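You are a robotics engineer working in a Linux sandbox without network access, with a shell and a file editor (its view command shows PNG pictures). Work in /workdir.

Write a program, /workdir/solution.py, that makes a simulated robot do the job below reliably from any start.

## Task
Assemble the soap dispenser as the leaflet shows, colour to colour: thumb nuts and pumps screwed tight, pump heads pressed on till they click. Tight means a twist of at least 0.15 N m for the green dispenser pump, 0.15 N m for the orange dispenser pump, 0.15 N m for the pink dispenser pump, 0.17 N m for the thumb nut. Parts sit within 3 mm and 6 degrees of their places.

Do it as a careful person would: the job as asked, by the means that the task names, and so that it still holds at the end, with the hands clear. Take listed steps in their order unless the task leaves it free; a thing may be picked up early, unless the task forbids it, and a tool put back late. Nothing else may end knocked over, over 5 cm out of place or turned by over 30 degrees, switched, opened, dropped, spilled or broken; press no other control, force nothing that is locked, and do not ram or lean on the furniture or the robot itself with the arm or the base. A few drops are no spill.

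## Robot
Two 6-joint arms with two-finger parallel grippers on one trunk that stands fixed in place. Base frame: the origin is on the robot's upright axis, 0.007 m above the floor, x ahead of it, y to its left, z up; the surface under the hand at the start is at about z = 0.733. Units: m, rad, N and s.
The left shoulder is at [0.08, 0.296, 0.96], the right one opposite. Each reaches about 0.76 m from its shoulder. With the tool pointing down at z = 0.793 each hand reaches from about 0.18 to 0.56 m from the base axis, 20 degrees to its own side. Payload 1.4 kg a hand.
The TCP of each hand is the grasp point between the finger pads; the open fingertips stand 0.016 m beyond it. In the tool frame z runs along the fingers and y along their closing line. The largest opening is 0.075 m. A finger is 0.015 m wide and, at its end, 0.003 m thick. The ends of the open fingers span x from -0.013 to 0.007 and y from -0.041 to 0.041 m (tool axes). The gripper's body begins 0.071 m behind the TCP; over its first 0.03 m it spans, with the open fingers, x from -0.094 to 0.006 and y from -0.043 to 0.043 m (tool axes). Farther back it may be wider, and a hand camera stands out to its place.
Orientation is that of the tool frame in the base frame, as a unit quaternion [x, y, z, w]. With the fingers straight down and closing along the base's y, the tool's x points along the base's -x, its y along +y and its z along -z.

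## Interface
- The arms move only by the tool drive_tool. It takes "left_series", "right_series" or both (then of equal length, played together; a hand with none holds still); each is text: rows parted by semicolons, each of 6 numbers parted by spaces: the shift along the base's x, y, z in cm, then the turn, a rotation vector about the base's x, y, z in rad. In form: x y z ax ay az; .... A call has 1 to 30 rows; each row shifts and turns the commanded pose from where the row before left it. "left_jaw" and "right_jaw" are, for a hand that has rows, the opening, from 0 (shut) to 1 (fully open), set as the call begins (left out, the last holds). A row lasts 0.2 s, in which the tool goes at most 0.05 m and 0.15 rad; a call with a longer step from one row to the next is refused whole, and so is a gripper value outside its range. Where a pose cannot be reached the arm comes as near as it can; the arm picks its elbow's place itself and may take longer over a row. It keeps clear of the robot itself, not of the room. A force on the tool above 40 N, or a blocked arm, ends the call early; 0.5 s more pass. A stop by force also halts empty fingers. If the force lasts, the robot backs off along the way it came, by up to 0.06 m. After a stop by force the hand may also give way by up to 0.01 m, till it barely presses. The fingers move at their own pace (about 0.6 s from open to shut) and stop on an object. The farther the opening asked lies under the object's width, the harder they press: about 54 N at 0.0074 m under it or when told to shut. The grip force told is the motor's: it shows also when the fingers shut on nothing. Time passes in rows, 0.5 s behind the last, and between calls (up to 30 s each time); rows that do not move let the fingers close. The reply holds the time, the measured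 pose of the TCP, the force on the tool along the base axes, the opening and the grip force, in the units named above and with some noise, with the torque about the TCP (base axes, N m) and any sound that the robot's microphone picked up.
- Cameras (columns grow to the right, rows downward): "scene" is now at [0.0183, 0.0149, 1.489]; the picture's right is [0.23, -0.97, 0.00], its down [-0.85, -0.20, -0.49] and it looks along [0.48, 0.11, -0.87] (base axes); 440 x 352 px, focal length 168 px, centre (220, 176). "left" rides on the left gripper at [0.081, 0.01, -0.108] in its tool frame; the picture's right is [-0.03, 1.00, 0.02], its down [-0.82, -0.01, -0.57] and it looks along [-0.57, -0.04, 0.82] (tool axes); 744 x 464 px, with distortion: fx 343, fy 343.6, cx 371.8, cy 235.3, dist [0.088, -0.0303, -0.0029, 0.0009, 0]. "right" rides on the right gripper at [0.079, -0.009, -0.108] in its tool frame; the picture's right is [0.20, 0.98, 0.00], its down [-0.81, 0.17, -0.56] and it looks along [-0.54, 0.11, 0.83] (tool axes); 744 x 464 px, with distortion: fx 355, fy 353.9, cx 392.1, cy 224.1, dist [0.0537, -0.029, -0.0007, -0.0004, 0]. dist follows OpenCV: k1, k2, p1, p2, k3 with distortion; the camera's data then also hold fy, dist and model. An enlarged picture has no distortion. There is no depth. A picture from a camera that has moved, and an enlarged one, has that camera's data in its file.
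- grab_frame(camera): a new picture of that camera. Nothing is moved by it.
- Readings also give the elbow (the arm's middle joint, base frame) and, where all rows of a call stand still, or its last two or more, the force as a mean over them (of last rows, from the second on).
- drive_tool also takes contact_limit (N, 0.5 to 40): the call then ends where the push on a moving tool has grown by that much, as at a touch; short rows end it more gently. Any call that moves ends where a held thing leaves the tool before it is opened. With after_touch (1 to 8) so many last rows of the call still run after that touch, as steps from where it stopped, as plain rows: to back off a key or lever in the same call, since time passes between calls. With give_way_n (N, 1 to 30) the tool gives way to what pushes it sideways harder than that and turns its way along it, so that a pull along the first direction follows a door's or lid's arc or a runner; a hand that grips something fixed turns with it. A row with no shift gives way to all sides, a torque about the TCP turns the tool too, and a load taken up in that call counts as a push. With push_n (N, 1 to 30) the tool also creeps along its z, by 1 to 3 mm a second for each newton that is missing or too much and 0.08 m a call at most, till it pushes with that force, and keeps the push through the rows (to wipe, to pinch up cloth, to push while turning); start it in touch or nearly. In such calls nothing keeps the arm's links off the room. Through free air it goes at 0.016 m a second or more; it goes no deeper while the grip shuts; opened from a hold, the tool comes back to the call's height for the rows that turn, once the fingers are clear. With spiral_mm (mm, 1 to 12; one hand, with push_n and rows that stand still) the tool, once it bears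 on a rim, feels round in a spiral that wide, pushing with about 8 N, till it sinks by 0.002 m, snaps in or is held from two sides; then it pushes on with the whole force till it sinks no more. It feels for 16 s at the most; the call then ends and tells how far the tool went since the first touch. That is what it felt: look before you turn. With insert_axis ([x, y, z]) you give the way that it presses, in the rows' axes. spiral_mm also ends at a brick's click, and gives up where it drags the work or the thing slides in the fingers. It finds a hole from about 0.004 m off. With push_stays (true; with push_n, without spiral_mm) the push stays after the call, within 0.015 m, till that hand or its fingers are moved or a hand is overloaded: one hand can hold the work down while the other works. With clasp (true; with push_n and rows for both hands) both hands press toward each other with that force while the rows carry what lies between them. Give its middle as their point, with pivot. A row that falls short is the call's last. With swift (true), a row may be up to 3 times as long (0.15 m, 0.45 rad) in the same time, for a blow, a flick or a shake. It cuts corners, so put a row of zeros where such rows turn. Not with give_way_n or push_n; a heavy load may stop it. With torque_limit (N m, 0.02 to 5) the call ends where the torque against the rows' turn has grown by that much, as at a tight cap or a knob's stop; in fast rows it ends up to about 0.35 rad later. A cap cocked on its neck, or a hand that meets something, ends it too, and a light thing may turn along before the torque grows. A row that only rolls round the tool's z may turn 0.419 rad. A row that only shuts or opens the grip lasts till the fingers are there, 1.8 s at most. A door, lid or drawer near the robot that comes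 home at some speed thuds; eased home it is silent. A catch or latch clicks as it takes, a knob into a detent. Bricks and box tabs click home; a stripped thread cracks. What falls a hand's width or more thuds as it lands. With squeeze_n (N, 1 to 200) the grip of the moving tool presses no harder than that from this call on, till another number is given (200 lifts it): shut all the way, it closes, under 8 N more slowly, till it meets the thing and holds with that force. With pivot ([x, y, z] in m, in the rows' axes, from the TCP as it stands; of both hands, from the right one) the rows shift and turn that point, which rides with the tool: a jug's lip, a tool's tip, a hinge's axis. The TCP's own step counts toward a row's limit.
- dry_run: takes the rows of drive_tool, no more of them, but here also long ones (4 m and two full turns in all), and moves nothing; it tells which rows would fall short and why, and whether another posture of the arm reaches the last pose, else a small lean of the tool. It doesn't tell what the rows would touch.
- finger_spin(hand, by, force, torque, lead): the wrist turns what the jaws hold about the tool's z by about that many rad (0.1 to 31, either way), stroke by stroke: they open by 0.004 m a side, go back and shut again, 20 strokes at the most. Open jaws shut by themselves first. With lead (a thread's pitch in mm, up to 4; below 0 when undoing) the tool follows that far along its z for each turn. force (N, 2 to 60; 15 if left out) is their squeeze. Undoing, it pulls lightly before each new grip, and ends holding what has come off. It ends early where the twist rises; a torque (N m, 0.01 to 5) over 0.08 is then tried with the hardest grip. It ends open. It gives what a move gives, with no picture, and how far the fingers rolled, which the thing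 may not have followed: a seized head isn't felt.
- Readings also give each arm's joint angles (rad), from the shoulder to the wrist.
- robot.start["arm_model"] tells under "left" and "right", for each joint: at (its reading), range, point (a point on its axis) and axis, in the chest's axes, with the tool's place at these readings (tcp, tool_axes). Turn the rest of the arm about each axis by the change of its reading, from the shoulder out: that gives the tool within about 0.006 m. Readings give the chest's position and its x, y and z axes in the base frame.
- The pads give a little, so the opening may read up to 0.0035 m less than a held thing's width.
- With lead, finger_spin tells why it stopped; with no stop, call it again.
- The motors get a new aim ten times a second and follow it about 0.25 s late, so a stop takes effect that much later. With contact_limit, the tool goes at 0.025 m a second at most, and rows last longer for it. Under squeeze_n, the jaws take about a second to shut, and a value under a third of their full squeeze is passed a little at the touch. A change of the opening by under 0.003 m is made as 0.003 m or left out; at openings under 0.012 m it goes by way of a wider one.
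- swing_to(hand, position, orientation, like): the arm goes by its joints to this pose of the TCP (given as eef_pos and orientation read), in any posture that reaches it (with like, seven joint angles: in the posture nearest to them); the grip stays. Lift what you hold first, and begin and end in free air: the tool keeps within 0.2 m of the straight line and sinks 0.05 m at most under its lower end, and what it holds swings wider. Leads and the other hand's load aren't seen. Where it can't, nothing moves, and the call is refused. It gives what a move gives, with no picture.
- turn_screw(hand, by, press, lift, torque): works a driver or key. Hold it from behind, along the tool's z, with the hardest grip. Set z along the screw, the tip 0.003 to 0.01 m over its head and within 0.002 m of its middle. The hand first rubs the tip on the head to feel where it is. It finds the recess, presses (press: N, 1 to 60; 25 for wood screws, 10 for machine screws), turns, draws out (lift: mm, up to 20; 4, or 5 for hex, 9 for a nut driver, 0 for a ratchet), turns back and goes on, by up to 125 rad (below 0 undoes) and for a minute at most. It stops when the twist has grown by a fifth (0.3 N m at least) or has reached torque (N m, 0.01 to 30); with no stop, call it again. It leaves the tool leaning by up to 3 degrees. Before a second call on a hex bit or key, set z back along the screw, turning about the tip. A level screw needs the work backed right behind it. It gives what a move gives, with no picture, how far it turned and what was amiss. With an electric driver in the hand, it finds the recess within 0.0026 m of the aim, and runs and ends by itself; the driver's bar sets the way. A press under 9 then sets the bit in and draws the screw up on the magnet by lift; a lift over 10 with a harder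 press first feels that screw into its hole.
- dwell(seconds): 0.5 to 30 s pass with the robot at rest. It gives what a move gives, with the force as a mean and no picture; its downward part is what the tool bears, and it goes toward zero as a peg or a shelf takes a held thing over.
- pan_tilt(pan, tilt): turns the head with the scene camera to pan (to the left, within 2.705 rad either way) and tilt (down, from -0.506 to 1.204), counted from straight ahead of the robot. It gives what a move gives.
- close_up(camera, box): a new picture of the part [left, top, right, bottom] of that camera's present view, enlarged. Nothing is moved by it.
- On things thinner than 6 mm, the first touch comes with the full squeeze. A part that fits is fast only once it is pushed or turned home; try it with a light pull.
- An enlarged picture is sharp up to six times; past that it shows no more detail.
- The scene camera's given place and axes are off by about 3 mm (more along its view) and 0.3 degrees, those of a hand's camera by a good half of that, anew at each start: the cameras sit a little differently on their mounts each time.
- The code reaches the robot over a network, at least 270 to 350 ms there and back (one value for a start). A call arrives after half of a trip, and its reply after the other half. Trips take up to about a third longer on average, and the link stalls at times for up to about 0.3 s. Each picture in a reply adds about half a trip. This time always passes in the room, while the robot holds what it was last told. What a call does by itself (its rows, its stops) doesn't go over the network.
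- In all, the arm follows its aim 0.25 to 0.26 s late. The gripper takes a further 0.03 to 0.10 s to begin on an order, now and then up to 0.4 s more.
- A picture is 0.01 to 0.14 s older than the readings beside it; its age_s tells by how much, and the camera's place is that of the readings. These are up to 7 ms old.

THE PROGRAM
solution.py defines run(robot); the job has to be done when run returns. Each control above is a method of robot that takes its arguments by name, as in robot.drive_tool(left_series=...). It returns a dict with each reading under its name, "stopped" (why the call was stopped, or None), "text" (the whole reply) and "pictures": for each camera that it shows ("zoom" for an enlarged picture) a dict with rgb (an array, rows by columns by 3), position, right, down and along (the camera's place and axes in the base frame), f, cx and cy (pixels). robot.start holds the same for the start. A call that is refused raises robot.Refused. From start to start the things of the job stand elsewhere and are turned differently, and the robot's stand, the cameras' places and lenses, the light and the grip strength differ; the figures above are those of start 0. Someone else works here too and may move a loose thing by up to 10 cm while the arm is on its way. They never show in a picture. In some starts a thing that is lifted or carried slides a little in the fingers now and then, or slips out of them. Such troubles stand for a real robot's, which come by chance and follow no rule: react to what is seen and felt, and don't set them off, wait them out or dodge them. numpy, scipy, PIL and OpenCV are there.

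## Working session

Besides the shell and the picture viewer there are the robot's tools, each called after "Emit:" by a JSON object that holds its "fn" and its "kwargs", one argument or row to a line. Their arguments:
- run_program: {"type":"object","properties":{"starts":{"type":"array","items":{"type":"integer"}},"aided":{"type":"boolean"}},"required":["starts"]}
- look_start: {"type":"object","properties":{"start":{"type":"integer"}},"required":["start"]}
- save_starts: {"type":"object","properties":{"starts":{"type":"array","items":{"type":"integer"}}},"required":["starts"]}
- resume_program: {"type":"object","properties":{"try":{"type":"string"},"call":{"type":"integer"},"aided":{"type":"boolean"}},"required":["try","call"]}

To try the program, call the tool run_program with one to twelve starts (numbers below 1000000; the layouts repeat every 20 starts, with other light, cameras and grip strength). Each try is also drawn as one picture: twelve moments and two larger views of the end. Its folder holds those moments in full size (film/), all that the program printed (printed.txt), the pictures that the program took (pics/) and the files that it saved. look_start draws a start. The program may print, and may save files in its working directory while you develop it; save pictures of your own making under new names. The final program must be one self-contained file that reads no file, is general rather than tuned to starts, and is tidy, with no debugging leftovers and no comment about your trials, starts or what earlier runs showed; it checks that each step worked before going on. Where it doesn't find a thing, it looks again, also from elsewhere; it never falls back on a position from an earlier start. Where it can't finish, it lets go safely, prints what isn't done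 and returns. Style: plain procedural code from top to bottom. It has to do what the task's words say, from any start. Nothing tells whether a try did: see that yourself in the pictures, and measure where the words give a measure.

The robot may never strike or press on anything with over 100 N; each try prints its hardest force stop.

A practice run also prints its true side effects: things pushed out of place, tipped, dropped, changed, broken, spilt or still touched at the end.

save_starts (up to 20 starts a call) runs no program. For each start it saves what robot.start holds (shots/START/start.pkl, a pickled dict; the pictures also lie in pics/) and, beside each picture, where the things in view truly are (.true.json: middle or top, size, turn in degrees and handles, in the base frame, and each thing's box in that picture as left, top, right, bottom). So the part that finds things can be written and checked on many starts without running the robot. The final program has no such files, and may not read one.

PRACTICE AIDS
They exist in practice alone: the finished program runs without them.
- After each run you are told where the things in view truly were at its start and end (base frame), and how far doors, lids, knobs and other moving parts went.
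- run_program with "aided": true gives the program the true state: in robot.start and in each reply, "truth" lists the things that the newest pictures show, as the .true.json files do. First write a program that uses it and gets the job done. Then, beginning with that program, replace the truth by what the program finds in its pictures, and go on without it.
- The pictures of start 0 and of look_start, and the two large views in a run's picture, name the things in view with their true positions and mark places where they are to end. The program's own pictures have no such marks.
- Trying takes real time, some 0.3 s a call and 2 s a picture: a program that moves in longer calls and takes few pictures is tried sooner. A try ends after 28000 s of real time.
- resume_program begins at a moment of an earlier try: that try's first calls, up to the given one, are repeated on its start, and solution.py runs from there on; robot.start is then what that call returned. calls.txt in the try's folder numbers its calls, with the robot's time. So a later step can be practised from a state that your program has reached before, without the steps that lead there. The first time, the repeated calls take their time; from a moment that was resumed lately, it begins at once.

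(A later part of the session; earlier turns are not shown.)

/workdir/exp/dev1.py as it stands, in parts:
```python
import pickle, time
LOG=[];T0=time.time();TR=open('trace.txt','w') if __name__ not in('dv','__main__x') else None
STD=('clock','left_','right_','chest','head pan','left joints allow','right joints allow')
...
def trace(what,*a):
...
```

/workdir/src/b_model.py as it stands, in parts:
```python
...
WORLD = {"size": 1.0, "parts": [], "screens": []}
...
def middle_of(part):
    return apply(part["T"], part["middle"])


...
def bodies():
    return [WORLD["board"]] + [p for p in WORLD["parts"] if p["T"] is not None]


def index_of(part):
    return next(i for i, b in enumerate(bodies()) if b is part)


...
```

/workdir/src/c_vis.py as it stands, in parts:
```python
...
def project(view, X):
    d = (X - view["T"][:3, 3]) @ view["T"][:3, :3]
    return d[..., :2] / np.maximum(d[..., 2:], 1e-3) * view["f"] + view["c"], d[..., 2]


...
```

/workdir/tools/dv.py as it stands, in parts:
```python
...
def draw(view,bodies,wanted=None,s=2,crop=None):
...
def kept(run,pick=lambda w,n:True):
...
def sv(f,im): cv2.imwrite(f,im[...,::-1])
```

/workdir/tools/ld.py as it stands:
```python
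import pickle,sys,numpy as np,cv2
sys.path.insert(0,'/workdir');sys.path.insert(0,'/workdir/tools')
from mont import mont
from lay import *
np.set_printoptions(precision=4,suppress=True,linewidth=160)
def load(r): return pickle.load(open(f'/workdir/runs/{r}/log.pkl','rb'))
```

View /workdir/runs/018_start0/film.png

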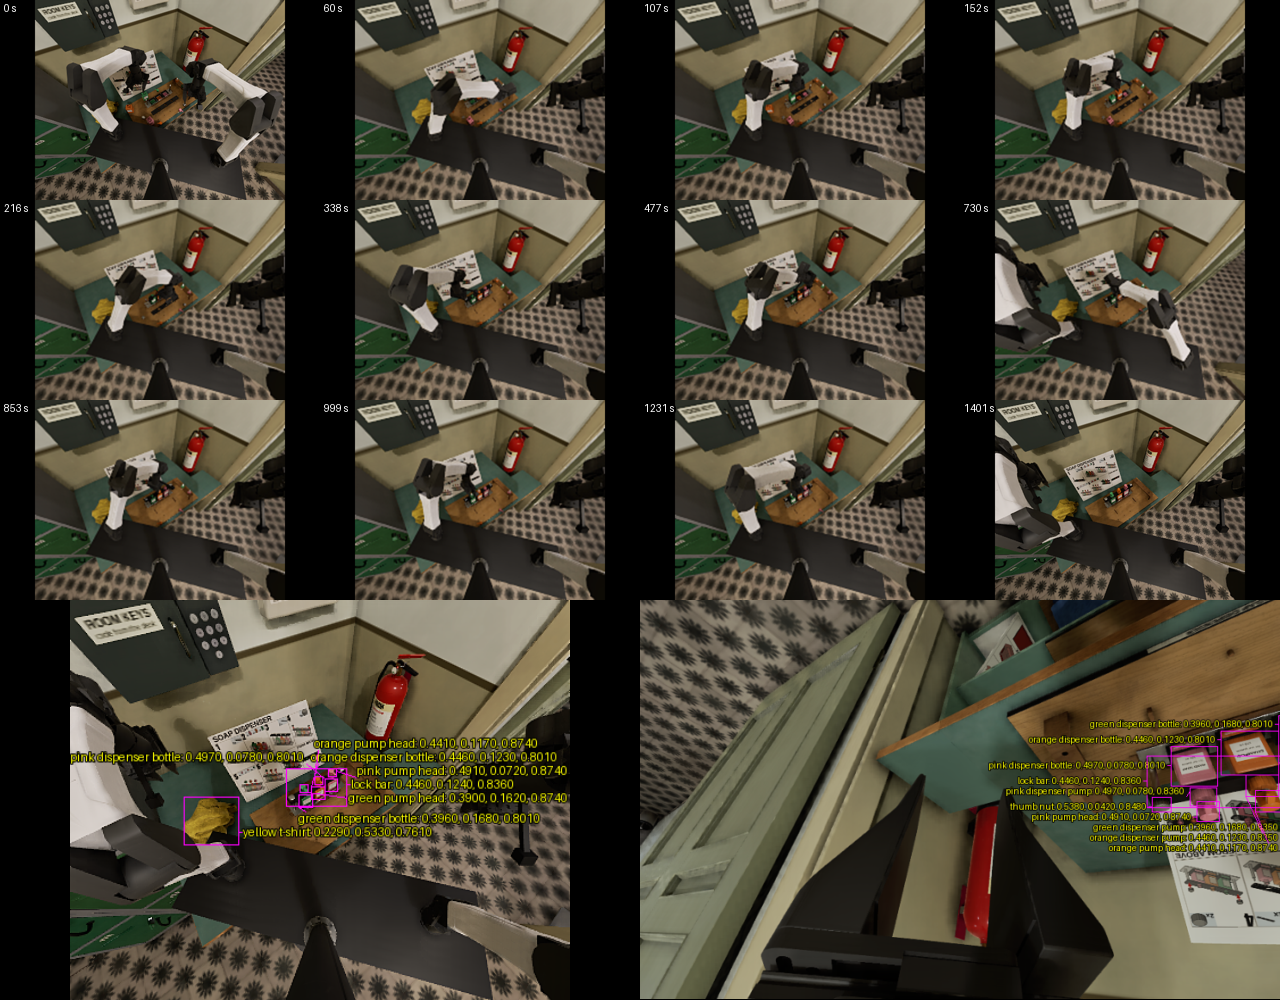

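```bash
cd /workdir; wc runs/018_*/trace.txt; tail -1 runs/018_start0/trace.txt; grep -v -E '^[0-9]+ [0-9/]+ (locate|settle|recognised|stroke|grip|SAID)' runs/018_start0/trace.txt | cut -c1-190 | head -90
```

```text
   644  10890  56926 runs/018_start0/trace.txt
   450   8667  45271 runs/018_start11/trace.txt
   837  16572  86553 runs/018_start12/trace.txt
  1931  36129 188750 total
862 1401/2331 STATE end
30 79/76 STATE cal
30 79/77 early green head 0.26 0.27
30 79/77 STATE fet_green_head4
30 79/77 early nut 1.33 1.33
30 79/77 STATE fet_nut3
30 79/78 early nut 1.33 1.33
30 79/78 STATE fet_nut2
30 79/79 early orange head 0.26 0.26
30 79/79 STATE fet_orange_head1
30 79/79 early pink head 0.26 0.26
30 79/79 STATE fet_pink_head0
30 79/81 plan green bottle 0.28 0.28 0.
30 79/81 do green bottle left True lean 0. [-66.2 0. 53.5] yaw 180 tilt 0.0
34 90/88 seen green bottle n=424 f=0.50 s=0.20 c=0.70 [-0.1 -0.2 0.1][ 0. -0. -0.1] at [-99.5 64.3 50.1] yaw 175 tilt 0.0 TRUE [-99.1 64.7 50.1] yaw -5 tilt 0
37 93/91 seen green bottle n=414 f=0.53 s=0.21 c=0.67 [ 0.2 -0.1 0.1][ 0. -0. 0.3] at [-99.3 64.1 50.2] yaw 175 tilt 0.0 TRUE [-99.1 64.7 50.1] yaw -5 tilt 0
44 102/100 held green bottle n=337 f=0.47 s=0.19 c=0.00 [ 0.2 -0.7 0.1][ 0.5 -0.2 -0.1] at [-99.9 64.7 81.1] yaw 175 tilt 0.7 TRUE [-99.1 64.7 81.5] yaw -5 tilt 1
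44 102/100 held green bottle n=336 f=0.49 s=0.19 c=0.00 [ 0.3 -0.7 -0.4][ 0.5 -0.3 -0. ] at [-100.1 64.8 81.6] yaw 175 tilt 0.7 TRUE [-99.1 64.7 81.5] yaw -5 tilt 1
49 107/109 held green bottle n=338 f=0.40 s=0.21 c=0.00 [ 0.1 -0. -0.2][ 0.1 -0.1 -0.6] at [-68.7 0.1 86.3] yaw -179 tilt 0.5 TRUE [-68.1 0.6 86.4] yaw 0 tilt 1
49 107/109 held green bottle n=339 f=0.43 s=0.20 c=0.00 [-0.3 -0.4 1.7][ 0.3 0.2 -1.9] at [-68.1 -0.3 84.4] yaw -178 tilt 0.9 TRUE [-68.1 0.6 86.4] yaw 0 tilt 1
49 107/109 over 0.52 30.
52 110/114 held green bottle n=338 f=0.45 s=0.23 c=0.00 [ 0.1 0. -0.3][-0. -0. 0.1] at [-67.1 0.4 79.8] yaw -180 tilt 0.1 TRUE [-66.8 0.5 79.5] yaw -1 tilt 0
52 110/114 held green bottle n=339 f=0.45 s=0.22 c=0.00 [-0.2 -0.1 0.2][ 0.1 -0.1 -0.3] at [-66.9 0.3 79.4] yaw -180 tilt 0.2 TRUE [-66.8 0.5 79.5] yaw -1 tilt 0
55 115/120 lower 0 [-0.5 -1. 7.1][-0. 0.2 0.2] F [0.7 1.6 0.2] [-0.19 0.12 -0.01] dq [ -3. 9. 12. -12. 7. 1.] open 18.6 grip 54.1
56 117/123 down [ 0.1 -0.4 0.5][0. 0. 0.2] F [2. 0.8 5.3] [-0.21 0.11 0.01] dq [ 6. 16. 20. -24. 3. 9.] open 18.6 grip 53.7
62 122/131 seen green bottle n=376 f=0.60 s=0.31 c=0.35 [-0.9 0.7 1. ][ 0.2 0.1 -1.1] at [-67. 0.5 54.6] yaw 179 tilt 0.2 TRUE [-66.1 -0.2 54. ] yaw -1 tilt 0
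62 122/131 STATE fit_green_bottle2
62 122/132 plan orange bottle 0.28 0.28 0.
62 122/132 do orange bottle left True lean 0. [ 0. 0. 53.5] yaw 180 tilt 0.0
66 130/138 seen orange bottle n=416 f=0.68 s=0.37 c=0.69 [ 0.3 -0.3 -0.1][ 0. -0. -0.] at [-258.7 31.3 50. ] yaw 151 tilt 0.0 TRUE [-258.6 32.7 50.1] yaw 150 tilt 0
69 133/141 seen orange bottle n=410 f=0.67 s=0.39 c=0.74 [-0. 0.3 -0. ][-0. 0. -0.1] at [-258.7 31.6 49.9] yaw 151 tilt 0.0 TRUE [-258.6 32.7 50.1] yaw 150 tilt 0
76 141/149 held orange bottle n=342 f=0.75 s=0.50 c=0.00 [-0.9 -0. -0.4][-0.2 -0.2 -0.1] at [-256.9 32.9 86.4] yaw 151 tilt 0.3 TRUE [-255.8 33.9 86.4] yaw 150 tilt 0
76 141/149 held orange bottle n=342 f=0.75 s=0.50 c=0.00 [-0.9 -0. -0.5][-0.2 -0.2 -0.1] at [-256.9 32.9 86.5] yaw 151 tilt 0.3 TRUE [-255.8 33.9 86.4] yaw 150 tilt 0
81 149/159 held orange bottle n=342 f=0.61 s=0.38 c=0.00 [ 0.1 -0. -0.2][-0. 0.1 0.1] at [-0.8 0.7 85.8] yaw 180 tilt 0.4 TRUE [-0.6 0.7 85.4] yaw -180 tilt 0
81 149/159 held orange bottle n=341 f=0.61 s=0.38 c=0.00 [ 0.1 0. -0.4][-0. 0.1 0.1] at [-0.8 0.7 86. ] yaw 180 tilt 0.4 TRUE [-0.6 0.7 85.4] yaw -180 tilt 0
81 149/159 over 0.38 29.07
84 151/163 held orange bottle n=342 f=0.62 s=0.38 c=0.00 [ 0.1 0. -0. ][-0. 0. 0.] at [-0.6 -0.2 79. ] yaw 180 tilt 0.1 TRUE [-0.7 -0.6 78.5] yaw -180 tilt 0
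84 151/163 held orange bottle n=341 f=0.61 s=0.38 c=0.00 [ 0.1 0. -0.2][-0. 0. 0.] at [-0.6 -0.2 79.2] yaw 180 tilt 0.1 TRUE [-0.7 -0.6 78.5] yaw -180 tilt 0
88 158/170 lower 0 [-1.1 0.5 6.3][0. 0.1 0.2] F [ 1.7 -0.4 0.7] [0.04 0.23 0.01] dq [ 3. 12. 5. -6. -3. -1.] open 19.2 grip 53.5
89 159/173 down [-0.5 -0.2 0.8][ 0.1 -0. -0. ] F [1.4 1. 5. ] [-0.14 0.36 -0.02] dq [ -4. 20. 15. -22. -2. 5.] open 19.2 grip 54.4
95 165/181 seen orange bottle n=380 f=0.56 s=0.36 c=0.53 [-0.4 -0.3 1.2][-0.1 -0. 0.1] at [-0.4 -0.2 54.7] yaw -180 tilt 0.1 TRUE [-0.7 -0.6 54. ] yaw -180 tilt 0
95 165/181 STATE fit_orange_bottle1
95 165/182 plan pink bottle 0.36 0.31 0.12
95 165/182 do pink bottle left True lean -20. [66.2 0. 53.5] yaw 180 tilt 0.0
99 172/187 seen pink bottle n=396 f=0.60 s=0.33 c=0.65 [-0.3 0.2 0.2][-0. 0.1 -0.5] at [-182.9 -146.8 50.3] yaw 96 tilt 0.1 TRUE [-182.8 -145.9 50.1] yaw 96 tilt 0
102 175/190 seen pink bottle n=382 f=0.57 s=0.31 c=0.62 [ 0. -0.1 0. ][0. 0. 0.1] at [-182.8 -147. 50.3] yaw 97 tilt 0.1 TRUE [-182.8 -145.9 50.1] yaw 96 tilt 0
109 183/197 held pink bottle n=310 f=0.55 s=0.29 c=0.00 [-1.1 -0.1 -1.3][-0.1 -0.5 0.1] at [-179.2 -146.9 85.7] yaw 97 tilt 0.8 TRUE [-180. -146.1 85.4] yaw 96 tilt 0
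109 183/197 held pink bottle n=317 f=0.54 s=0.25 c=0.00 [-4.2 1.2 -3.6][-0.6 -3.7 -0.5] at [-178.9 -145.9 86.6] yaw 97 tilt 4.1 TRUE [-180. -146.1 85.4] yaw 96 tilt 0
114 191/208 held pink bottle n=312 f=0.84 s=0.44 c=0.00 [ 0.6 -0.1 0.2][-0. 0.4 0.3] at [65.9 0.2 86.4] yaw 180 tilt 0.3 TRUE [65.4 -0.4 86.4] yaw -180 tilt 0
114 191/208 held pink bottle n=312 f=0.84 s=0.44 c=0.00 [ 0.6 -0.1 0.2][-0. 0.4 0.3] at [65.9 0.2 86.4] yaw 180 tilt 0.3 TRUE [65.4 -0.4 86.4] yaw -180 tilt 0
114 191/208 over 0.41 24.15
117 194/212 held pink bottle n=311 f=0.84 s=0.44 c=0.00 [-0. -0.1 -0. ][ 0. -0. 0.] at [64.9 1.3 80.6] yaw 180 tilt 0.4 TRUE [64.1 1.1 80.5] yaw -180 tilt 1
117 194/212 held pink bottle n=311 f=0.84 s=0.44 c=0.00 [-0. -0.1 -0. ][ 0. -0. 0.] at [64.9 1.3 80.6] yaw 180 tilt 0.4 TRUE [64.1 1.1 80.5] yaw -180 tilt 1
121 200/220 lower 0 [ 0.1 -0.7 6.6][-0.1 0.2 -0. ] F [2.7 2.7 0.9] [-0.31 0.31 0.03] dq [ -3. 8. 14. -12. 7. -1.] open 19.2 grip 54.
122 202/224 down [-0.1 0.1 0.9][-0.1 0.2 0.1] F [-0.2 -0.6 2.9] [0.06 0.1 0.02] dq [ 4. 13. 26. -29. 3. -1.] open 19.2 grip 54.6
128 207/233 seen pink bottle n=362 f=0.84 s=0.44 c=0.38 [ 0. -0.8 1.7][-0.2 -0. 0.2] at [66.2 -0.6 55.3] yaw -180 tilt 0.2 TRUE [66. -1.1 54. ] yaw -180 tilt 0
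128 207/233 STATE fit_pink_bottle0
128 207/235 plan bar 1.07 1.07 0.
128 207/235 do bar left True lean 0. [ 0. 0. 88.1] yaw 0 tilt 0.0
132 218/242 seen bar n=238 f=0.61 s=0.38 c=0.71 [-0. -0.1 -0. ][-0. 0. -0.1] at [ -0. -95.2 15.7] yaw -0 tilt 0.0 TRUE [ -0.4 -95.3 16.7] yaw -180 tilt 0
134 220/245 seen bar n=224 f=0.59 s=0.35 c=0.68 [0.2 0.1 0. ][-0. -0. 0.1] at [ 0.2 -95.1 15.7] yaw -0 tilt 0.0 TRUE [ -0.4 -95.3 16.7] yaw -180 tilt 0
138 226/253 held bar n=149 f=0.93 s=0.55 c=0.00 [-0. 0.1 -0.6][ 0.3 -0.3 -0.3] at [ -1.6 -95.9 46.3] yaw 0 tilt 0.4 TRUE [ -2.5 -95.8 46.1] yaw -180 tilt 0
138 226/254 held bar n=149 f=0.93 s=0.55 c=0.00 [-0. 0.1 -0.6][ 0.3 -0.3 -0.3] at [ -1.6 -95.9 46.3] yaw 0 tilt 0.4 TRUE [ -2.5 -95.8 46.1] yaw -180 tilt 0
142 232/261 held bar n=149 f=0.89 s=0.52 c=0.00 [-0.2 -0.1 0.2][ 0.2 -0. -0. ] at [ 0.8 -0.6 119. ] yaw 0 tilt 0.2 TRUE [ 0.6 -0.7 119.8] yaw -180 tilt 1
142 232/261 held bar n=149 f=0.89 s=0.52 c=0.00 [-0.3 -0.1 0.2][ 0.3 -0. -0. ] at [ 0.9 -0.6 119. ] yaw 0 tilt 0.2 TRUE [ 0.6 -0.7 119.8] yaw -180 tilt 1
142 232/261 over 0.47 1.36
144 234/264 held bar n=149 f=0.83 s=0.51 c=0.00 [-0.1 -0. 0.2][0.1 0. 0. ] at [ 0.2 -0.2 111.9] yaw -0 tilt 0.1 TRUE [ -0. 0. 112.9] yaw 179 tilt 1
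144 234/264 held bar n=149 f=0.83 s=0.51 c=0.00 [-0.1 -0. 0.2][0.1 0. 0. ] at [ 0.2 -0.2 111.9] yaw -0 tilt 0.1 TRUE [ -0. 0. 112.9] yaw 179 tilt 1
145 237/268 lower 0 [-0.3 -0.2 5.1][-0. 0.1 -0.2] F [ 0.8 -0.5 0.6] [-0.02 0.08 -0. ] dq [ 3. 11. 9. -9. 4. 1.] open 34.0 grip 53.7
146 238/271 down [-0.3 -0.1 -0.2][0. 0. 0.] F [-1.8 -0.8 4.4] [ 0.09 -0.29 -0.07] dq [ 2. 17. 15. -19. 2. -4.] open 34.0 grip 53.8
151 244/278 seen bar n=162 f=0.71 s=0.36 c=-0.10 [1.3 0.1 1.5][ 0. -0.2 -0. ] at [ 1.3 0.1 89.5] yaw -0 tilt 0.2 TRUE [-0.7 -0.6 88.3] yaw -180 tilt 0
151 244/278 STATE fit_bar0
156 253/288 plan nut 1.25 0.44 0.16
156 253/288 do nut left True lean 0. [-120.4 -0. 101.4] yaw -105 tilt 0.0
163 268/299 seen nut n=161 f=0.56 s=0.20 c=0.28 [-0. 0.2 -0. ][ 0. -0. -0.] at [-207.6 -77.6 9.4] yaw -0 tilt 0.0 TRUE [-207.8 -76.6 8.8] yaw -76 tilt 0
166 271/302 seen nut n=166 f=0.57 s=0.21 c=0.26 [ 0.1 -0.2 0.1][ 0. -0. -0.] at [-207.5 -77.9 9.5] yaw -0 tilt 0.0 TRUE [-207.8 -76.6 8.8] yaw -76 tilt 0
173 279/311 held nut n=82 f=0.56 s=0.17 c=0.00 [-0.8 -0.2 -0.6][ 0.2 -2.2 0. ] at [-204.7 -76.5 45.6] yaw 0 tilt 2.4 TRUE [-205. -75.4 44.2] yaw -76 tilt 1
173 279/311 held nut n=81 f=0.54 s=0.18 c=0.00 [-0.4 -0.2 -1.1][ 0.2 -2.2 0. ] at [-204.5 -76.8 46.1] yaw 0 tilt 2.4 TRUE [-205. -75.4 44.2] yaw -76 tilt 1
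177 286/320 held nut n=78 f=0.65 s=0.22 c=0.00 [ 0.4 0.1 -0.5][ 0. 0.3 -0. ] at [-120.8 -1.2 123.6] yaw -105 tilt 0.4 TRUE [-120.4 -0.6 121.7] yaw 179 tilt 2
177 286/320 held nut n=78 f=0.73 s=0.22 c=0.00 [ 0.8 0.1 -1.1][ 0. 0.3 -0. ] at [-121.2 -1.2 124.2] yaw -105 tilt 0.3 TRUE [-120.4 -0.6 121.7] yaw 179 tilt 2
177 286/320 over 0.56 1.66
180 288/324 held nut n=81 f=0.59 s=0.21 c=0.00 [-0.1 -0.1 0.1][ 0.2 -0.1 0. ] at [-120.7 -0.9 117.8] yaw -105 tilt 0.2 TRUE [-120.4 -0.6 116.8] yaw 179 tilt 2
180 288/324 held nut n=81 f=0.62 s=0.20 c=0.00 [ 0. -0. -0.][ 0.1 -0. 0. ] at [-120.8 -0.8 117.9] yaw -105 tilt 0.1 TRUE [-120.4 -0.6 116.8] yaw 179 tilt 2
186 297/336 lower 0 [-0. -0. 5.3][ 0.1 -0.3 -0.2] F [ 0.5 -0.7 3.5] [ 0.01 -0.05 -0.02] dq [ 5. 20. 7. -9. 3. -7.] open 23.4 grip 53.7
188 297/339 held nut n=80 f=0.62 s=0.17 c=0.00 [-0.1 -0. -0.1][ 0.1 -1.6 0. ] at [-120.6 -0. 106.8] yaw -105 tilt 1.9 TRUE [-120.3 0.8 106. ] yaw 179 tilt 0
188 297/339 held nut n=79 f=0.62 s=0.17 c=0.00 [ 0.3 0. -0.8][ 0.1 -1.6 0. ] at [-121.  0. 107.5] yaw -105 tilt 1.9 TRUE [-120.3 0.8 106. ] yaw 179 tilt 0
194 304/348 seen nut n=161 f=0.48 s=0.18 c=0.12 [-0.4 -0.3 0.2][-0.1 -0.1 -0. ] at [-120.8 -0.3 107.4] yaw -105 tilt 0.1 TRUE [-120.3 0.8 106. ] yaw 179 tilt 0
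198 310/354 seen nut n=161 f=0.50 s=0.17 c=0.11 [ 0.3 0.9 -1.3][ 0.1 -0.1 0. ] at [-120.5 0.6 106.2] yaw -105 tilt 0.3 TRUE [-120.3 0.8 106. ] yaw 179 tilt 0
239 414/558 twist 0.43 [-0.02 -0.14 0.38] -2.22
240 416/566 twist 0.53 [ 0.07 -0.28 0.41] -2.06
247 423/582 seen nut n=120 f=0.53 s=0.16 c=0.28 [ 0.1 0.5 -1.9][ 0. -0.2 0. ] at [-120.4 0.5 99.4] yaw 180 tilt 0.2 TRUE [-119.6 1.4 100.1] yaw 97 tilt 0
```

```bash
cd /workdir; cat > tools/tr.sh <<'E'
#!/bin/bash
# tr.sh run from to pattern
awk -v a=$2 -v b=$3 '$1>=a && $1<=b' /workdir/runs/$1/trace.txt | grep -E "^[0-9]+ [0-9/]+ ($4)" | sed -E 's/ n=[0-9]+//; s/ c=0.00//; s/\[ /[/g; s/ \]/]/g; s/-0\. /0 /g; s/([0-9])\. /\1 /g; s/ yaw / y/g; s/ tilt / t/g; s/^([0-9]+) [0-9/]+/\1/' | cut -c1-${5:-170}
E
chmod +x tools/tr.sh; tools/tr.sh 018_start0 198 900 'stroke|twist|do|lower|press|SAID|below|over|TROUBLE' 125 | head -120
```

```text
202 stroke 209.79 209.79 [0.3 -0.5 -2.6][-0.1 -0.4 0.2]
206 stroke 209.82 419.61 [0.5 0.4 -0.2][-0.3 -0.3 -0.2]
210 stroke 209.64 629.25 [0.6 0.2 0.2][-0.4 0.1 -0.3]
214 stroke 209.8 839.05 [0.4 0.1 0.3][-0.5 -0.3 -0.2]
218 stroke 209.79 1048.84 [0.5 0.6 1.1][-0.4 0.2 -0.5]
222 stroke 209.85 1258.69 [0.4 -0.1 -0.8][-0.3 0.2 -0.2]
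226 stroke 210.19 1468.88 [0.7 0.1 0.1][-0.7 -0.2 -0.2]
231 stroke 209.78 1678.65 [0.1 0.8 0.1][-0.4 0 0.]
235 SAID stopped in row 15 (left hand): the torque grew by the amount asked; the commanded pose is now the measured one
237 stroke 201.88 1880.54 [-0.4 1.2 0.2][-0.4 -0.4 -0.4]
239 twist 0.43 [-0.02 -0.14 0.38] -2.22
240 twist 0.53 [0.07 -0.28 0.41] -2.06
252 do nut left True lean 50 [120.5 0 101.4] y-60 t0.0
274 over 1.26 6.59
280 lower 0 [-1.2 -0.4 9.5][-0.2 0.2 0.1] F [-2.3 1.6 4.5] [-0.05 0.03 -0.02] dq [-2 26 16 -32 -3 1.] open 23.4 grip 53.4
283 lower 0 [0.8 -1.9 9.4][-0.2 -0.4 -0.5] F [0.9 1.5 4.3] [-0.05 0.15 0.03] dq [-8 5 18 -29 2 4.] open 23.4 grip 53.3
293 lower 1 [-1.6 0.1 4.7][-0.2 0.4 -0.1] F [-0.6 0 2.1] [0.02 0.1 -0.] dq [5 16 15 -26 -6 -5.] open 23.4 grip 54.7
312 stroke 119.88 119.88 [-0.4 0.4 -2.6][0.5 0.5 -0.1]
316 stroke 119.7 239.58 [0.2 -0.4 -0.][0.4 0.3 0.]
322 stroke 119.64 359.22 [-1.1 0.7 -5.7][0.2 0.6 -0.2]
326 stroke 119.9 479.12 [-0.6 0.3 -0.2][0.3 0.3 0.2]
332 stroke 119.58 598.7 [-1.3 1 -3.7][0.4 0.4 -0.1]
336 stroke 119.68 718.38 [-0.4 0.4 -0.4][0.3 0.4 0.1]
340 stroke 120.23 838.61 [-0.3 0.2 0.1][0.2 0.7 0.]
344 stroke 119.63 958.24 [-0.4 0.6 0.3][0.1 0.4 0.]
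348 stroke 120.25 1078.49 [-0.9 0.5 -0.][0.4 0.6 0.1]
352 stroke 120.1 1198.58 [-0.5 0 -1.][0.3 0.5 -0.]
356 stroke 119.96 1318.54 [-0.7 0.3 0.4][0.2 0.7 0.1]
360 stroke 120 1438.53 [-1 0.6 -0.6][0.2 0.6 0.2]
365 stroke 119.92 1558.45 [0.7 -0.7 -1.7][-0.2 0.2 -0.2]
369 stroke 119.82 1678.28 [0.1 -0.2 0.7][-0.1 0.6 0.1]
373 stroke 120.1 1798.38 [-0.9 0.4 -0.3][0.3 0.6 0.3]
377 SAID stopped in row 6 (left hand): the torque grew by the amount asked; the commanded pose is now the measured one
379 stroke 71.52 1869.9 [-0.7 -0.9 0.7][-0.8 -0.1 0.1]
381 twist 0.37 [-0.11 -0.01 0.29] -2.2
382 twist 0.43 [-0.1 0.08 0.32] -1.63
383 twist 0.34 [-0.09 0.04 0.35] -1.76
389 SAID stopped in row 3 (left hand): the torque grew by the amount asked; the commanded pose is now the measured one
391 stroke 19.46 1889.36 [0.7 1 -1.1][-0.6 -0.7 -0.]
393 twist 0.26 [-0.07 -0.06 0.24] -1.3
394 twist 0.62 [-0.12 -0.11 0.27] -0.96
401 do orange pump right True lean 50 [0 0 88.1] y-60 t0.0
423 over 0.78 3.67
426 below orange bottle f=0.55 s=0.25 [-0.7 -0.1 0.][0 0 0.] at [-1.1 -0.5 53.5] y-180 t0.0 TRUE [0 0 54.] y-180 t0
429 lower 0 [0.3 -0.5 40.2][0 0 0.1] F [0.4 0.2 1.2] [-0.07 0.02 0.02] dq [2 16 5 -6 -1 8.] open 29.3 grip 53.9
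432 below orange bottle f=0.56 s=0.29 [0.6 0.8 0.][0 0 0.] at [-0.5 0.3 53.5] y-180 t0.0 TRUE [0 0 54.] y-180 t0
434 lower 0 [0.3 -1.3 6.2][0 -0.1 0.1] F [0.9 -4.7 1.5] [0.15 -0.05 0.03] dq [5 20 2 -7 -3 -3.] open 29.1 grip 54.
451 stroke 209.37 209.37 [-1.5 0.8 -1.5][-0.1 0.1 -0.]
456 stroke 209.34 418.71 [-0.5 2.5 -0.3][0.1 0.5 0.]
461 stroke 209.24 627.95 [0.1 3.4 -2.2][0.1 0.3 0.]
466 stroke 209.41 837.36 [0.6 1.7 -3.9][0.1 0.1 0.]
471 SAID stopped in row 4 (left hand): the torque grew by the amount asked; the commanded pose is now the measured one
473 stroke 32.22 869.58 [0.5 0.8 -1.2][0.7 -0.1 0.1]
475 twist 0.15 [-0.02 -0.13 0.05] -4.28
476 twist 0.27 [-0.02 -0.07 0.18] -3.56
477 twist 0.37 [0.01 -0.11 0.42] -2.98
482 SAID stopped in row 2 (left hand): the torque grew by the amount asked; the commanded pose is now the measured one
484 stroke 4.13 873.72 [-0.9 0.7 -1.6][-0.1 0.1 0.4]
486 twist 0.16 [-0.16 0.07 0.09] -4.
487 twist 0.06 [-0.14 0.07 0.05] -4.62
492 SAID stopped in row 4 (left hand): the torque grew by the amount asked; the commanded pose is now the measured one
494 stroke 30.89 904.61 [0.2 2.8 -0.9][0.4 0.3 0.4]
496 twist 0.19 [0.01 -0.28 0.08] -4.06
497 twist 0.3 [0.03 -0.04 0.21] -3.41
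498 twist 0.24 [-0.05 -0.05 0.16] -3.83
504 SAID stopped in row 2 (left hand): the torque grew by the amount asked; the commanded pose is now the measured one
506 stroke 3.58 908.19 [0.1 0 1.][0 0.2 0.3]
508 twist 0.08 [-0.11 -0.11 0.09] -4.49
513 SAID stopped in row 3 (left hand): the torque grew by the amount asked; the commanded pose is now the measured one
515 stroke 20.55 928.74 [-0.2 0.1 -1.5][0.1 0 0.3]
517 twist 0.68 [-0.09 0.07 0.69] -1.21
524 do green pump right True lean 40 [-66.2 0 88.1] y45 t0.0
544 over 0.62 4.
547 below green bottle f=0.64 s=0.29 [0.1 -0.5 0.][0 0 0.] at [-67 0.2 53.5] y179 t0.0 TRUE [-66.8 0.5 54.] y-1 t0
549 lower 0 [0.3 -2.6 35.9][-0.9 0.1 -0.] F [1.3 5.8 1.1] [-0.36 0.09 0.02] dq [6 -20 10 -18 -11 1.] open 29.5 grip 53.6
552 below green bottle f=0.60 s=0.32 [-0.1 -0.3 0.][0 0 0.] at [-67.1 -0.1 53.5] y179 t0.0 TRUE [-66.1 -0.2 54.] y-1 t0
555 lower 0 [0 0.5 8.4][0.2 0.2 0.1] F [2 0.2 4.1] [-0.09 -0.03 0.] dq [6 18 14 -13 -11 0.] open 29.5 grip 53.7
558 lower 0 [-2 0.6 7.8][0.5 0.3 -0.2] F [0.7 2.5 2.5] [-0.24 0.01 0.04] dq [6 0 7 -5 -11 -4.] open 29.5 grip 53.9
575 stroke 209.27 209.27 [0.2 2.5 -2.5][0.2 0.2 0.2]
579 stroke 209.44 418.71 [-0.2 1.9 -3.4][0 -0.1 0.]
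583 stroke 209.37 628.08 [-0.1 2.2 -2.2][0 0.2 0.3]
587 stroke 209.46 837.54 [0 0.3 -3.5][-0.1 -0.2 0.2]
591 SAID stopped in row 4 (left hand): the torque grew by the amount asked; the commanded pose is now the measured one
593 stroke 29.47 867.01 [0.4 2.1 -1.8][-0.1 0.1 0.3]
595 twist 0.63 [0.09 0.19 0.57] -1.16
602 do pink pump right True lean 40 [66.3 0 88.1] y-45 t0.0
620 over 0.66 3.87
623 below pink bottle f=0.47 s=0.23 [0 0.7 0.][0 0 0.] at [66.2 -0.1 53.5] y-180 t0.0 TRUE [64.6 -1 54.] y-180 t0
626 lower 0 [0.2 -1.3 34.7][-1.1 0.3 -0.] F [0.5 3.9 -0.9] [-0.22 0.06 -0.01] dq [6 -32 33 -32 -12 0.] open 28.9 grip 54.4
629 below pink bottle f=0.60 s=0.39 [0.2 0.1 0.][0 0 0.] at [66.4 0 53.5] y-180 t0.0 TRUE [64.6 -1 54.] y-180 t0
637 lower 0 [0.1 0.5 9.1][0.2 -0.1 0.] F [0.5 3.7 1.4] [-0.18 0.05 0.02] dq [5 -8 18 -18 -7 6.] open 28.9 grip 53.9
640 lower 0 [0.5 0.5 6.6][0 -0.4 0.2] F [0.2 3.4 1.8] [-0.16 -0.02 0.05] dq [4 -10 23 -22 -3 12.] open 28.7 grip 54.1
657 stroke 150.05 150.05 [-1.1 0.8 -4.8][0.5 0.2 -0.1]
661 stroke 150.33 300.37 [-0.5 0.9 -0.2][0 0.3 -0.2]
665 stroke 149.78 450.16 [-0.3 -0.3 -1.3][-0.1 0.3 0.1]
669 stroke 149.99 600.14 [-0.6 0.1 -0.5][0 0.3 0.2]
673 stroke 150.13 750.28 [-0.2 -0.6 -0.2][-0.2 0 -0.2]
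677 SAID stopped in row 10 (left hand): the torque grew by the amount asked; the commanded pose is now the measured one
679 stroke 125.9 876.18 [2 -1.5 -1.2][-0.8 0 0.2]
681 twist -0.01 [-0.12 0.18 0.33] -1.38
686 SAID stopped in row 3 (left hand): the torque grew by the amount asked; the commanded pose is now the measured one
688 stroke 9.75 885.93 [0 2.4 0.8][1.1 -0.3 0.1]
690 twist 0.42 [-0.01 -0.22 0.47] -0.95
691 twist -0.23 [-0.03 -0.33 0.44] -0.64
697 SAID stopped in row 3 (left hand): the torque grew by the amount asked; the commanded pose is now the measured one
699 stroke 12.41 898.34 [0 3.2 -0.6][0.5 -1.2 -0.]
701 twist 0.33 [-0.06 -0.14 0.59] -0.88
702 twist 0.32 [-0.1 -0.18 0.48] -0.66
703 twist 0.35 [-0.13 -0.21 0.5] -0.49
708 SAID stopped in row 3 (left hand): the torque grew by the amount asked; the commanded pose is now the measured one
710 stroke 14.14 912.48 [-0.6 2 1.7][0.3 -0.8 0.3]
712 twist -0.01 [-0.12 -0.14 0.52] -0.92
717 SAID stopped in row 3 (left hand): the torque grew by the amount asked; the commanded pose is now the measured one
719 stroke 14.19 926.66 [0.5 3.3 0.8][0.6 -1 0.1]
721 twist 0.24 [-0.04 0.2 0.6] -0.8
722 twist 0.73 [-0.1 -0.25 0.45] -0.51
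729 do green head left True lean -10 [-66.2 -8.6 126.] y0 t0.0
748 over 0.29 5.84
751 below green pump f=0.64 s=0.37 [0.3 -0.3 0.][0 0 0.] at [-66.6 0.4 88.1] y0 t0.0 TRUE [-66.8 0.5 88.3] y-13 t0
757 lower 0 [0 -0.6 9.1][-0.1 -0.1 0.] F [-0.1 -0.5 3.6] [-0.01 0.03 -0.01] dq [6 16 12 -13 -6 7.] open 21.3 grip 53.7
```

```bash
cd /workdir; tools/tr.sh 018_start0 757 900 'do|lower|press|SAID|below|over|TROUBLE|seen' 135 | head -50; echo; tools/tr.sh 018_start11 100 900 'do|lower|seen nut|TROUBLE|recognised nut' 165 | head -40
```

```text
757 lower 0 [0 -0.6 9.1][-0.1 -0.1 0.] F [-0.1 -0.5 3.6] [-0.01 0.03 -0.01] dq [6 16 12 -13 -6 7.] open 21.3 grip 53.7
760 press 6 [-0.2 -1.7 30.9][-0.4 0 -0.] F [0.6 1 4.8] [-0.04 0 0.01] dq [2 24 18 5 -33 -0.] open 21.3 grip 53.9
761 press 10 [-0.6 -1.8 30.2][-0.4 0.1 -0.] F [0 -0.1 7.4] [0.05 0.04 0.02] dq [-1 40 29 10 -60 1.] open 21.3 grip 54.3
762 press 14 [-0.9 -1.8 25.7][-0.5 0.6 -0.] F [1.2 1.6 10.5] [-0.09 0.1 0.01] dq [0 43 41 19 -88 1.] open 21.3 grip 53.9
763 press 18 [-2 -2.1 24.5][-0.6 0.9 -0.] F [-0.1 0.2 11.8] [0.12 0.03 -0.03] dq [1 59 50 23 -112 1.] open 21.3 grip 54.
764 press 22 [-2 -2.4 23.3][-0.8 1 -0.1] F [-0.8 1.5 17.6] [0 -0.06 -0.02] dq [1 73 63 26 -137 -0.] open 21.3 grip 54.3
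765 SAID heard: snap
765 press 26 [-2.8 -2.7 19.3][-0.9 1.6 -0.1] F [1.2 2.4 17.5] [0 0 -0.05] dq [1 78 74 33 -162 -0.] open 21.3 grip 54.
772 seen green head f=0.79 s=0.35 c=0.52 [-0.3 -0.2 -1.1][-0.1 0.2 -1.4] at [-67.1 -8.3 124.9] y-1 t0.2 TRUE [-67.3 -7.8 125.6] y-2 t0
778 do orange head left True lean -10 [0 -8.6 126.] y0 t0.0
784 seen orange head f=0.59 s=0.32 c=1.20 [-0.3 0 0.2][0 0 2.8] at [-131.5 -193.5 10.5] y-111 t0.0 TRUE [-132.4 -191.8 10.8] y-113 t0
787 seen orange head f=0.50 s=0.28 c=1.10 [0 -0.2 0.1][0 0 -0.6] at [-131.4 -193.6 10.7] y-112 t0.0 TRUE [-132.4 -191.8 10.8] y-113 t0
796 over 0.41 6.27
799 below orange pump f=0.71 s=0.34 [-0.1 0.2 0.][0 0 0.] at [-0.3 0.1 88.1] y0 t0.0 TRUE [-0.7 -0.6 88.3] y144 t0
802 lower 0 [0.2 -0.4 6.5][-0.2 0 -0.1] F [1.4 1.5 2.] [-0.05 0.05 -0.01] dq [-5 8 12 -10 10 -7.] open 21.3 grip 54.1
805 press 6 [-1.4 1 27.2][0.1 0.4 -0.2] F [-2 -2 5.5] [0.15 -0.11 -0.05] dq [-2 27 17 -4 33 -1.] open 21.3 grip 54.1
806 press 10 [-1.3 2.4 22.8][0.5 0.6 -0.1] F [2.1 0.3 7.9] [0.1 0.04 -0.05] dq [0 41 23 7 56 1.] open 21.3 grip 53.6
807 press 14 [-2.2 2.4 21.4][0.4 0.9 -0.1] F [-3.8 -2.1 9.5] [0.12 -0.19 0.01] dq [2 58 35 3 85 0.] open 21.3 grip 53.7
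808 press 18 [-2.3 2.7 20.4][0.5 0.9 -0.1] F [-1.1 -1.1 15.2] [0.08 -0.07 0.04] dq [-2 78 44 6 113 -2.] open 21.3 grip 53.8
809 SAID heard: snap
809 press 22 [-3.4 3 15.9][0.5 1.6 -0.1] F [-1.5 -1.2 17.1] [0.02 -0.16 0.] dq [1 87 56 5 140 -1.] open 21.3 grip 53.7
816 seen orange head f=0.71 s=0.27 c=0.35 [-0.1 0.1 0.1][0 0.6 0.6] at [-0.3 -8.3 126.1] y1 t0.6 TRUE [-0.6 -8.3 125.6] y0 t2
821 do pink head right True lean 30 [66.2 -8.6 126.] y0 t0.0
828 seen pink head f=0.77 s=0.39 c=1.24 [0.4 0.1 0.1][0 0 0.1] at [73.1 -208.7 10.8] y14 t0.0 TRUE [71 -208.8 10.8] y14 t0
831 seen pink head f=0.56 s=0.23 c=1.17 [0.2 -0.2 0.][0 0 -0.] at [73.3 -208.9 10.9] y14 t0.0 TRUE [71 -208.8 10.8] y14 t0
841 over 0.42 5.77
844 below pink pump f=0.66 s=0.40 [0.1 0.2 0.][0 0 0.] at [66.1 0 88.1] y0 t0.0 TRUE [66 -1.1 88.3] y-117 t0
848 lower 0 [0.2 -0.1 9.][-0.2 0 -0.] F [-0.3 3.7 3.] [-0.17 -0.03 -0.02] dq [-4 -18 26 -23 6 -3.] open 21.1 grip 54.1
851 press 6 [-0.4 -0.4 28.2][-0.5 0.3 0.4] F [-2.4 -6.1 2.9] [0.36 -0.09 -0.08] dq [2 27 43 42 -17 0.] open 21.1 grip 54.
852 press 10 [-0.4 -1 24.4][-0.9 0.3 0.4] F [-1.2 1.6 5.8] [-0.13 -0.05 0.01] dq [1 50 56 83 -22 -2.] open 21.1 grip 54.5
853 press 14 [-0.6 -2.2 21.5][-1.2 0.4 0.4] F [0.1 3 12.2] [-0.19 -0.01 -0.03] dq [1 78 63 126 -31 -2.] open 21.1 grip 54.1
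854 SAID heard: snap
854 press 18 [-0.6 -3.1 16.1][-1.7 0.4 0.4] F [-1.6 -3.3 13.6] [-0.01 -0.16 -0.04] dq [1 95 80 163 -40 -1.] open 21.1 grip 53.6
861 seen pink head f=0.77 s=0.40 c=0.99 [0 0.6 -0.][-0.4 0.2 -0.6] at [66 -7.9 126.] y-1 t0.4 TRUE [65.4 -9.4 125.6] y-1 t0

117 lower 0 [-1.5 0.4 2.4][-0.2 0.6 0.2] F [5.1 0.9 -0.2] [-0.07 0.53 -0.05] dq [3 -27 16 -11 -7 -3.] open 19.1 grip 59.9
118 down [-1.1 -0.7 -0.3][-0.1 0.2 0.1] F [5.4 1.2 3.5] [-0.09 0.75 -0.02] dq [-4 -14 25 -28 -5 -1.] open 19.1 grip 59.7
124 do bar left True lean 20 [0 0 90.] y0 t0.0
142 lower 0 [-1.1 -1 6.][-0.1 0.3 -0.] F [-3.4 -1 0.2] [-0.03 -0.02 0.02] dq [-4 13 10 -14 8 1.] open 34.0 grip 59.9
143 down [-1.2 -0.4 2.3][-0.1 0.2 -0.] F [0.7 -0.2 1.9] [-0.07 0.15 0.03] dq [4 18 23 -32 4 1.] open 34.0 grip 60.1
145 down [-0.2 0.2 2.][0 -0.1 -0.1] F [-0.3 -1 2.5] [0.02 0.14 0.03] dq [4 19 19 -23 -6 -8.] open 34.0 grip 59.9
147 down [0 0.1 2.][0.1 -0.1 0.1] F [-2.9 -1.1 5.2] [-0.02 0.13 0.05] dq [5 19 20 -23 -10 3.] open 34.0 grip 60.
161 recognised nut (24) 0.97 0.88 [-39 58.2 9.5] y0 t0.0 | 0.60 0.59 [-38.7 57.7 6.9] y0 t180.0 TRUE [-38.3 58.1 9.] y-167 t0
161 recognised nut (1) 1.00 0.87 [-39.1 58.2 9.3] y0 t2.1 TRUE [-38.3 58.1 9.] y-167 t0
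161 do nut left True lean 10 [-123.1 0 103.6] y-75 t0.0
165 seen nut f=0.00 s=0.00 c=-0.10 [0 0 0.][0 0 0.] at [-39 58.2 9.5] y0 t0.0 TRUE [-38.3 58.1 9.] y-167 t0
165 TROUBLE nut it isn't where it was expected
174 recognised nut (0) 
174 recognised nut (6) 1.11 0.82 [194.1 -179.2 9.6] y0 t0.0 | 0.97 0.75 [192.1 -179.9 6.9] y0 t180.0 TRUE [191.9 -180.3 9.] y9 t0
179 recognised nut (26) 0.92 0.85 [-39.1 58.4 9.6] y0 t0.0 | 0.63 0.58 [-38.9 58 6.8] y0 t180.0 TRUE [-38.3 58.1 9.] y-167 t0
179 recognised nut (1) 0.93 0.88 [-39.2 58.3 9.8] y0 t0.4 TRUE [-38.3 58.1 9.] y-167 t0
179 do nut left True lean -30 [-123.1 0 103.6] y0 t0.0
183 seen nut f=0.58 s=0.24 c=0.50 [-0.1 -0.2 0.1][0 0 -0.] at [-39.3 58.2 9.8] y0 t0.0 TRUE [-38.3 58.1 9.] y-167 t0
186 seen nut f=0.61 s=0.22 c=0.47 [0.8 0.3 -0.][0 0 -0.] at [-38.5 58.4 9.7] y-0 t0.0 TRUE [-38.3 58.1 9.] y-167 t0
205 lower 0 [-0.6 0.7 4.4][0.1 -0.3 0.] F [-0.1 -2.3 1.6] [0.17 0.08 -0.01] dq [-2 17 5 -6 10 -2.] open 22.9 grip 60.2
213 seen nut f=0.48 s=0.20 c=-0.01 [-0.9 0.3 -0.1][0 0 0.] at [-124  0.3 109.5] y0 t0.0 TRUE [-123.7 0.9 108.2] y-165 t0
213 TROUBLE nut it isn't where it was expected
222 recognised nut (8) 0.47 0.91 [-84.2 58.2 12.2] y-16 t90.0 | 0.47 0.91 [-82.8 63.3 12.2] y164 t90.0 TRUE [-38.3 58.1 9.] y-167 t0
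222 recognised nut (6) 1.10 0.82 [194.1 -179.2 9.6] y-0 t0.0 | 0.96 0.73 [192 -179.9 6.9] y0 t180.0 TRUE [191.9 -180.3 9.] y9 t0
227 recognised nut (14) 1.08 0.75 [194.3 -179.2 9.6] y-0 t0.0 | 0.69 0.42 [193.1 -181.7 6.9] y-0 t180.0 TRUE [191.9 -180.3 9.] y9 t0
227 recognised nut (1) 1.07 0.74 [194.3 -179.2 9.4] y-0 t1.0 TRUE [191.9 -180.3 9.] y9 t0
227 do nut right True lean 60 [123.1 0 103.6] y-15 t0.0
233 seen nut f=0.66 s=0.21 c=0.04 [-1.1 -0.9 0.3][0 0 0.] at [193.2 -180.1 9.9] y-0 t0.0 TRUE [191.9 -180.3 9.] y9 t0
236 seen nut f=0.81 s=0.35 [0.5 0.3 -0.3][0 0 0.] at [193.7 -179.8 9.6] y0 t0.0 TRUE [191.9 -180.3 9.] y9 t0
255 lower 0 [-0.4 1.7 7.8][0.5 -0.4 -0.1] F [-0.3 -2.5 2.] [0.07 0.04 0.1] dq [-2 16 14 -6 0 -4.] open 22.8 grip 60.1
258 lower 0 [0.1 1.6 7.6][0.6 -0.3 -0.3] F [0.1 -2.9 -0.8] [0.1 -0.06 0.08] dq [5 -14 33 -26 -1 -1.] open 22.8 grip 59.9
266 seen nut f=0.61 s=0.23 c=-0.00 [-0.9 -0.5 0.3][-0.2 0 -0.] at [122.3 -0.4 109.9] y-15 t0.2 TRUE [122.3 -0.7 108.2] y-2 t0
271 seen nut f=0.58 s=0.21 c=-0.01 [1.2 -0.7 -0.1][-0.2 -0.1 0.] at [123.5 -1.1 109.8] y-15 t0.4 TRUE [122.3 -0.7 108.2] y-2 t0
413 seen nut f=0.55 s=0.21 c=-0.00 [0 -0.6 0.3][0.5 -0.2 0.] at [123.1 -0.7 104.2] y-0 t0.5 TRUE [122.9 -1.5 102.2] y48 t0
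418 recognised nut (6) 0.43 0.63 [-123  0.6 109.6] y0 t0.0 | 0.37 0.46 [-120.4 2.1 106.4] y108 t90.0 TRUE [-123  0.1 108.2] y-164 t0
418 recognised nut (6) 0.50 0.50 [-124.3 1.4 103.6] y-0 t0.0 | 0.46 0.58 [-123.1 0.7 109.6] y0 t0.0 TRUE [-122.9 1.5 108.2] y-165 t0
422 recognised nut (10) 0.33 0.59 [-118.9 -1.9 103.7] y-0 t0.0 | 0.32 0.48 [-122.5 2.1 106.3] y-168 t90.0 TRUE [-122.3 0.7 108.2] y-164 t0
422 recognised nut (0) 
431 recognised nut (0) 
433 recognised nut (8) 0.39 0.32 [-132.4 27.7 12.2] y113 t90.0 | 0.37 0.33 [-133.3 30.8 15.8] y114 t90.0 TRUE [-122.9 1.5 108.2] y-165 t0
```

```bash
cd /workdir/tools; cat > cv.py <<'E'
# cv.py out run:n,n,n ... : crops of kept confirm/held views round the part
import sys
from dv import *
def part_of(w,W,V):
    name=w.split(' ',1)[1] if w.split()[0] in('confirm','held','hunt') else w
    P=[p for p in W['parts'] if p['name']==name and p['T'] is not None]
    if not P: return None
    v=V[-1];mid=np.array(v['rgb'].shape[1::-1])/2
    return min(P,key=lambda p:np.linalg.norm(project(v,middle_of(p))[0]-mid))
if __name__=='__main__':
    ims=[]
    for a in sys.argv[2:]:
        run,ns=a.split(':');ns=[int(x) for x in ns.split(',')]
        for w,V,W in kept(run,lambda w,n:n in ns):
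            WORLD.update(W);p=part_of(w,W,V)
            for v in V:
                im=draw(v,bodies(),[index_of(p)] if p else [0],1)
                im=cv2.resize(im,(496,309),interpolation=cv2.INTER_AREA);cv2.putText(im,'%s %d %s'%(run[4:],W['n'],w),(4,14),0,.45,(255,255,0));ims.append(im)
    while len(ims)%4: ims.append(ims[0]*0)
    sv(sys.argv[1],np.vstack([np.hstack(ims[i:i+4]) for i in range(0,len(ims),4)]))
E
python3 cv.py /tmp/a.png 018_start11:165,213,266,413 018_start0:194,247; ./tr.sh 018_start12 100 1200 'do|TROUBLE|seen nut|SAID' 150 | head -40
```

```text
121 down [-0.9 -0.3 -0.2][0 0 0.1] F [1.5 -0.1 3.1] [-0.03 0.21 0.05] dq [3 17 14 -19 -3 7.] open 19.1 grip 58.8
127 do bar left True lean 10 [0 0 89.9] y0 t0.0
151 down [-0.9 -1 1.2][-0.3 0 -0.1] F [0.9 0.3 3.9] [-0.02 0.13 0.05] dq [-6 20 16 -25 12 3.] open 33.8 grip 58.6
162 do nut left True lean 50 [-122.9 0 103.5] y45 t0.0
166 seen nut f=0.61 s=0.21 c=0.09 [0 -0.3 0.5][0 0 -0.] at [153 -169.5 9.8] y0 t0.0 TRUE [152.1 -170.3 8.] y-168 t0
169 seen nut f=0.62 s=0.25 c=-0.00 [-0.3 0.3 0.][0 0 -0.] at [152.7 -169.2 9.8] y-0 t0.0 TRUE [152.1 -170.3 8.] y-168 t0
177 TROUBLE nut there is no way for the left hand
203 do nut left True lean 50 [-122.9 0 103.5] y45 t0.0
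210 seen nut f=0.58 s=0.21 c=0.11 [-0.4 0 0.3][0 0 -0.] at [153.3 -171.2 9.9] y-0 t0.0 TRUE [151.9 -171.7 8.] y-168 t0
213 seen nut f=0.61 s=0.24 c=-0.00 [-0.2 0.2 -0.][0 0 -0.] at [153.1 -171  9.8] y-0 t0.0 TRUE [152.1 -170.3 8.] y-168 t0
219 TROUBLE nut there is no way for the left hand
247 do nut left True lean -40 [-122.9 0 103.5] y-105 t0.0
253 seen nut f=0.54 s=0.18 c=0.62 [0.1 0.1 0.][0 0 0.] at [120.2 -198.8 9.7] y0 t0.0 TRUE [119.1 -199.6 8.] y177 t0
256 seen nut f=0.55 s=0.19 c=0.55 [-0.3 -0.2 -0.1][0 0 -0.] at [119.9 -199  9.6] y0 t0.0 TRUE [119.1 -199.6 8.] y177 t0
283 seen nut f=0.56 s=0.19 c=0.12 [-0.3 0 -0.7][0.2 -0.1 0.] at [-123.3 -0.1 108.8] y-105 t0.2 TRUE [-122.9 0.8 108.] y70 t0
287 seen nut f=0.55 s=0.19 c=-0.09 [0.1 -0.1 -0.1][0 0 -0.] at [-123.2 -0.1 108.7] y-105 t0.2 TRUE [-122.9 0.8 108.] y70 t0
287 TROUBLE nut it isn't where it was expected
365 TROUBLE nut it isn't to be found
435 TROUBLE nut it isn't to be found
519 TROUBLE nut it isn't to be found
532 do nut left True lean 60 [122.9 0 103.5] y-60 t0.0
537 seen nut f=0.57 s=0.20 c=0.09 [-0.8 -1.2 0.5][0 0 0.] at [154.2 -174.2 9.8] y0 t0.0 TRUE [153.8 -174  8.] y-168 t0
540 seen nut f=0.68 s=0.26 [0.2 0.9 -0.4][0 0 0.] at [154.4 -173.3 9.5] y-0 t0.0 TRUE [153.8 -174  8.] y-168 t0
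577 seen nut f=0.49 s=0.17 c=-0.01 [-0.7 -0.1 0.4][0.1 0 -0.] at [122.2 -0.1 109.8] y-60 t0.1 TRUE [122.9 -0.8 108.] y132 t0
577 TROUBLE nut it isn't where it was expected
594 seen nut f=0.65 s=0.21 c=-0.00 [-0.4 -0.6 0.1][0.3 -0.1 0.] at [122.8 -1.2 109.6] y-0 t0.3 TRUE [122.9 -0.8 108.] y132 t0
682 SAID stopped in row 2 (left hand): the torque grew by the amount asked; the commanded pose is now the measured one
693 seen nut f=0.79 s=0.24 c=-0.00 [-0.4 -0.6 0.1][0.1 -0.1 0.] at [122.5 -0.7 104.3] y-0 t0.2 TRUE [122.9 -0.8 102.] y-32 t0
773 TROUBLE nut it isn't to be found
864 TROUBLE nut it isn't to be found
937 TROUBLE nut it isn't to be found
1016 TROUBLE nut it isn't to be found
1098 TROUBLE nut it isn't to be found
```

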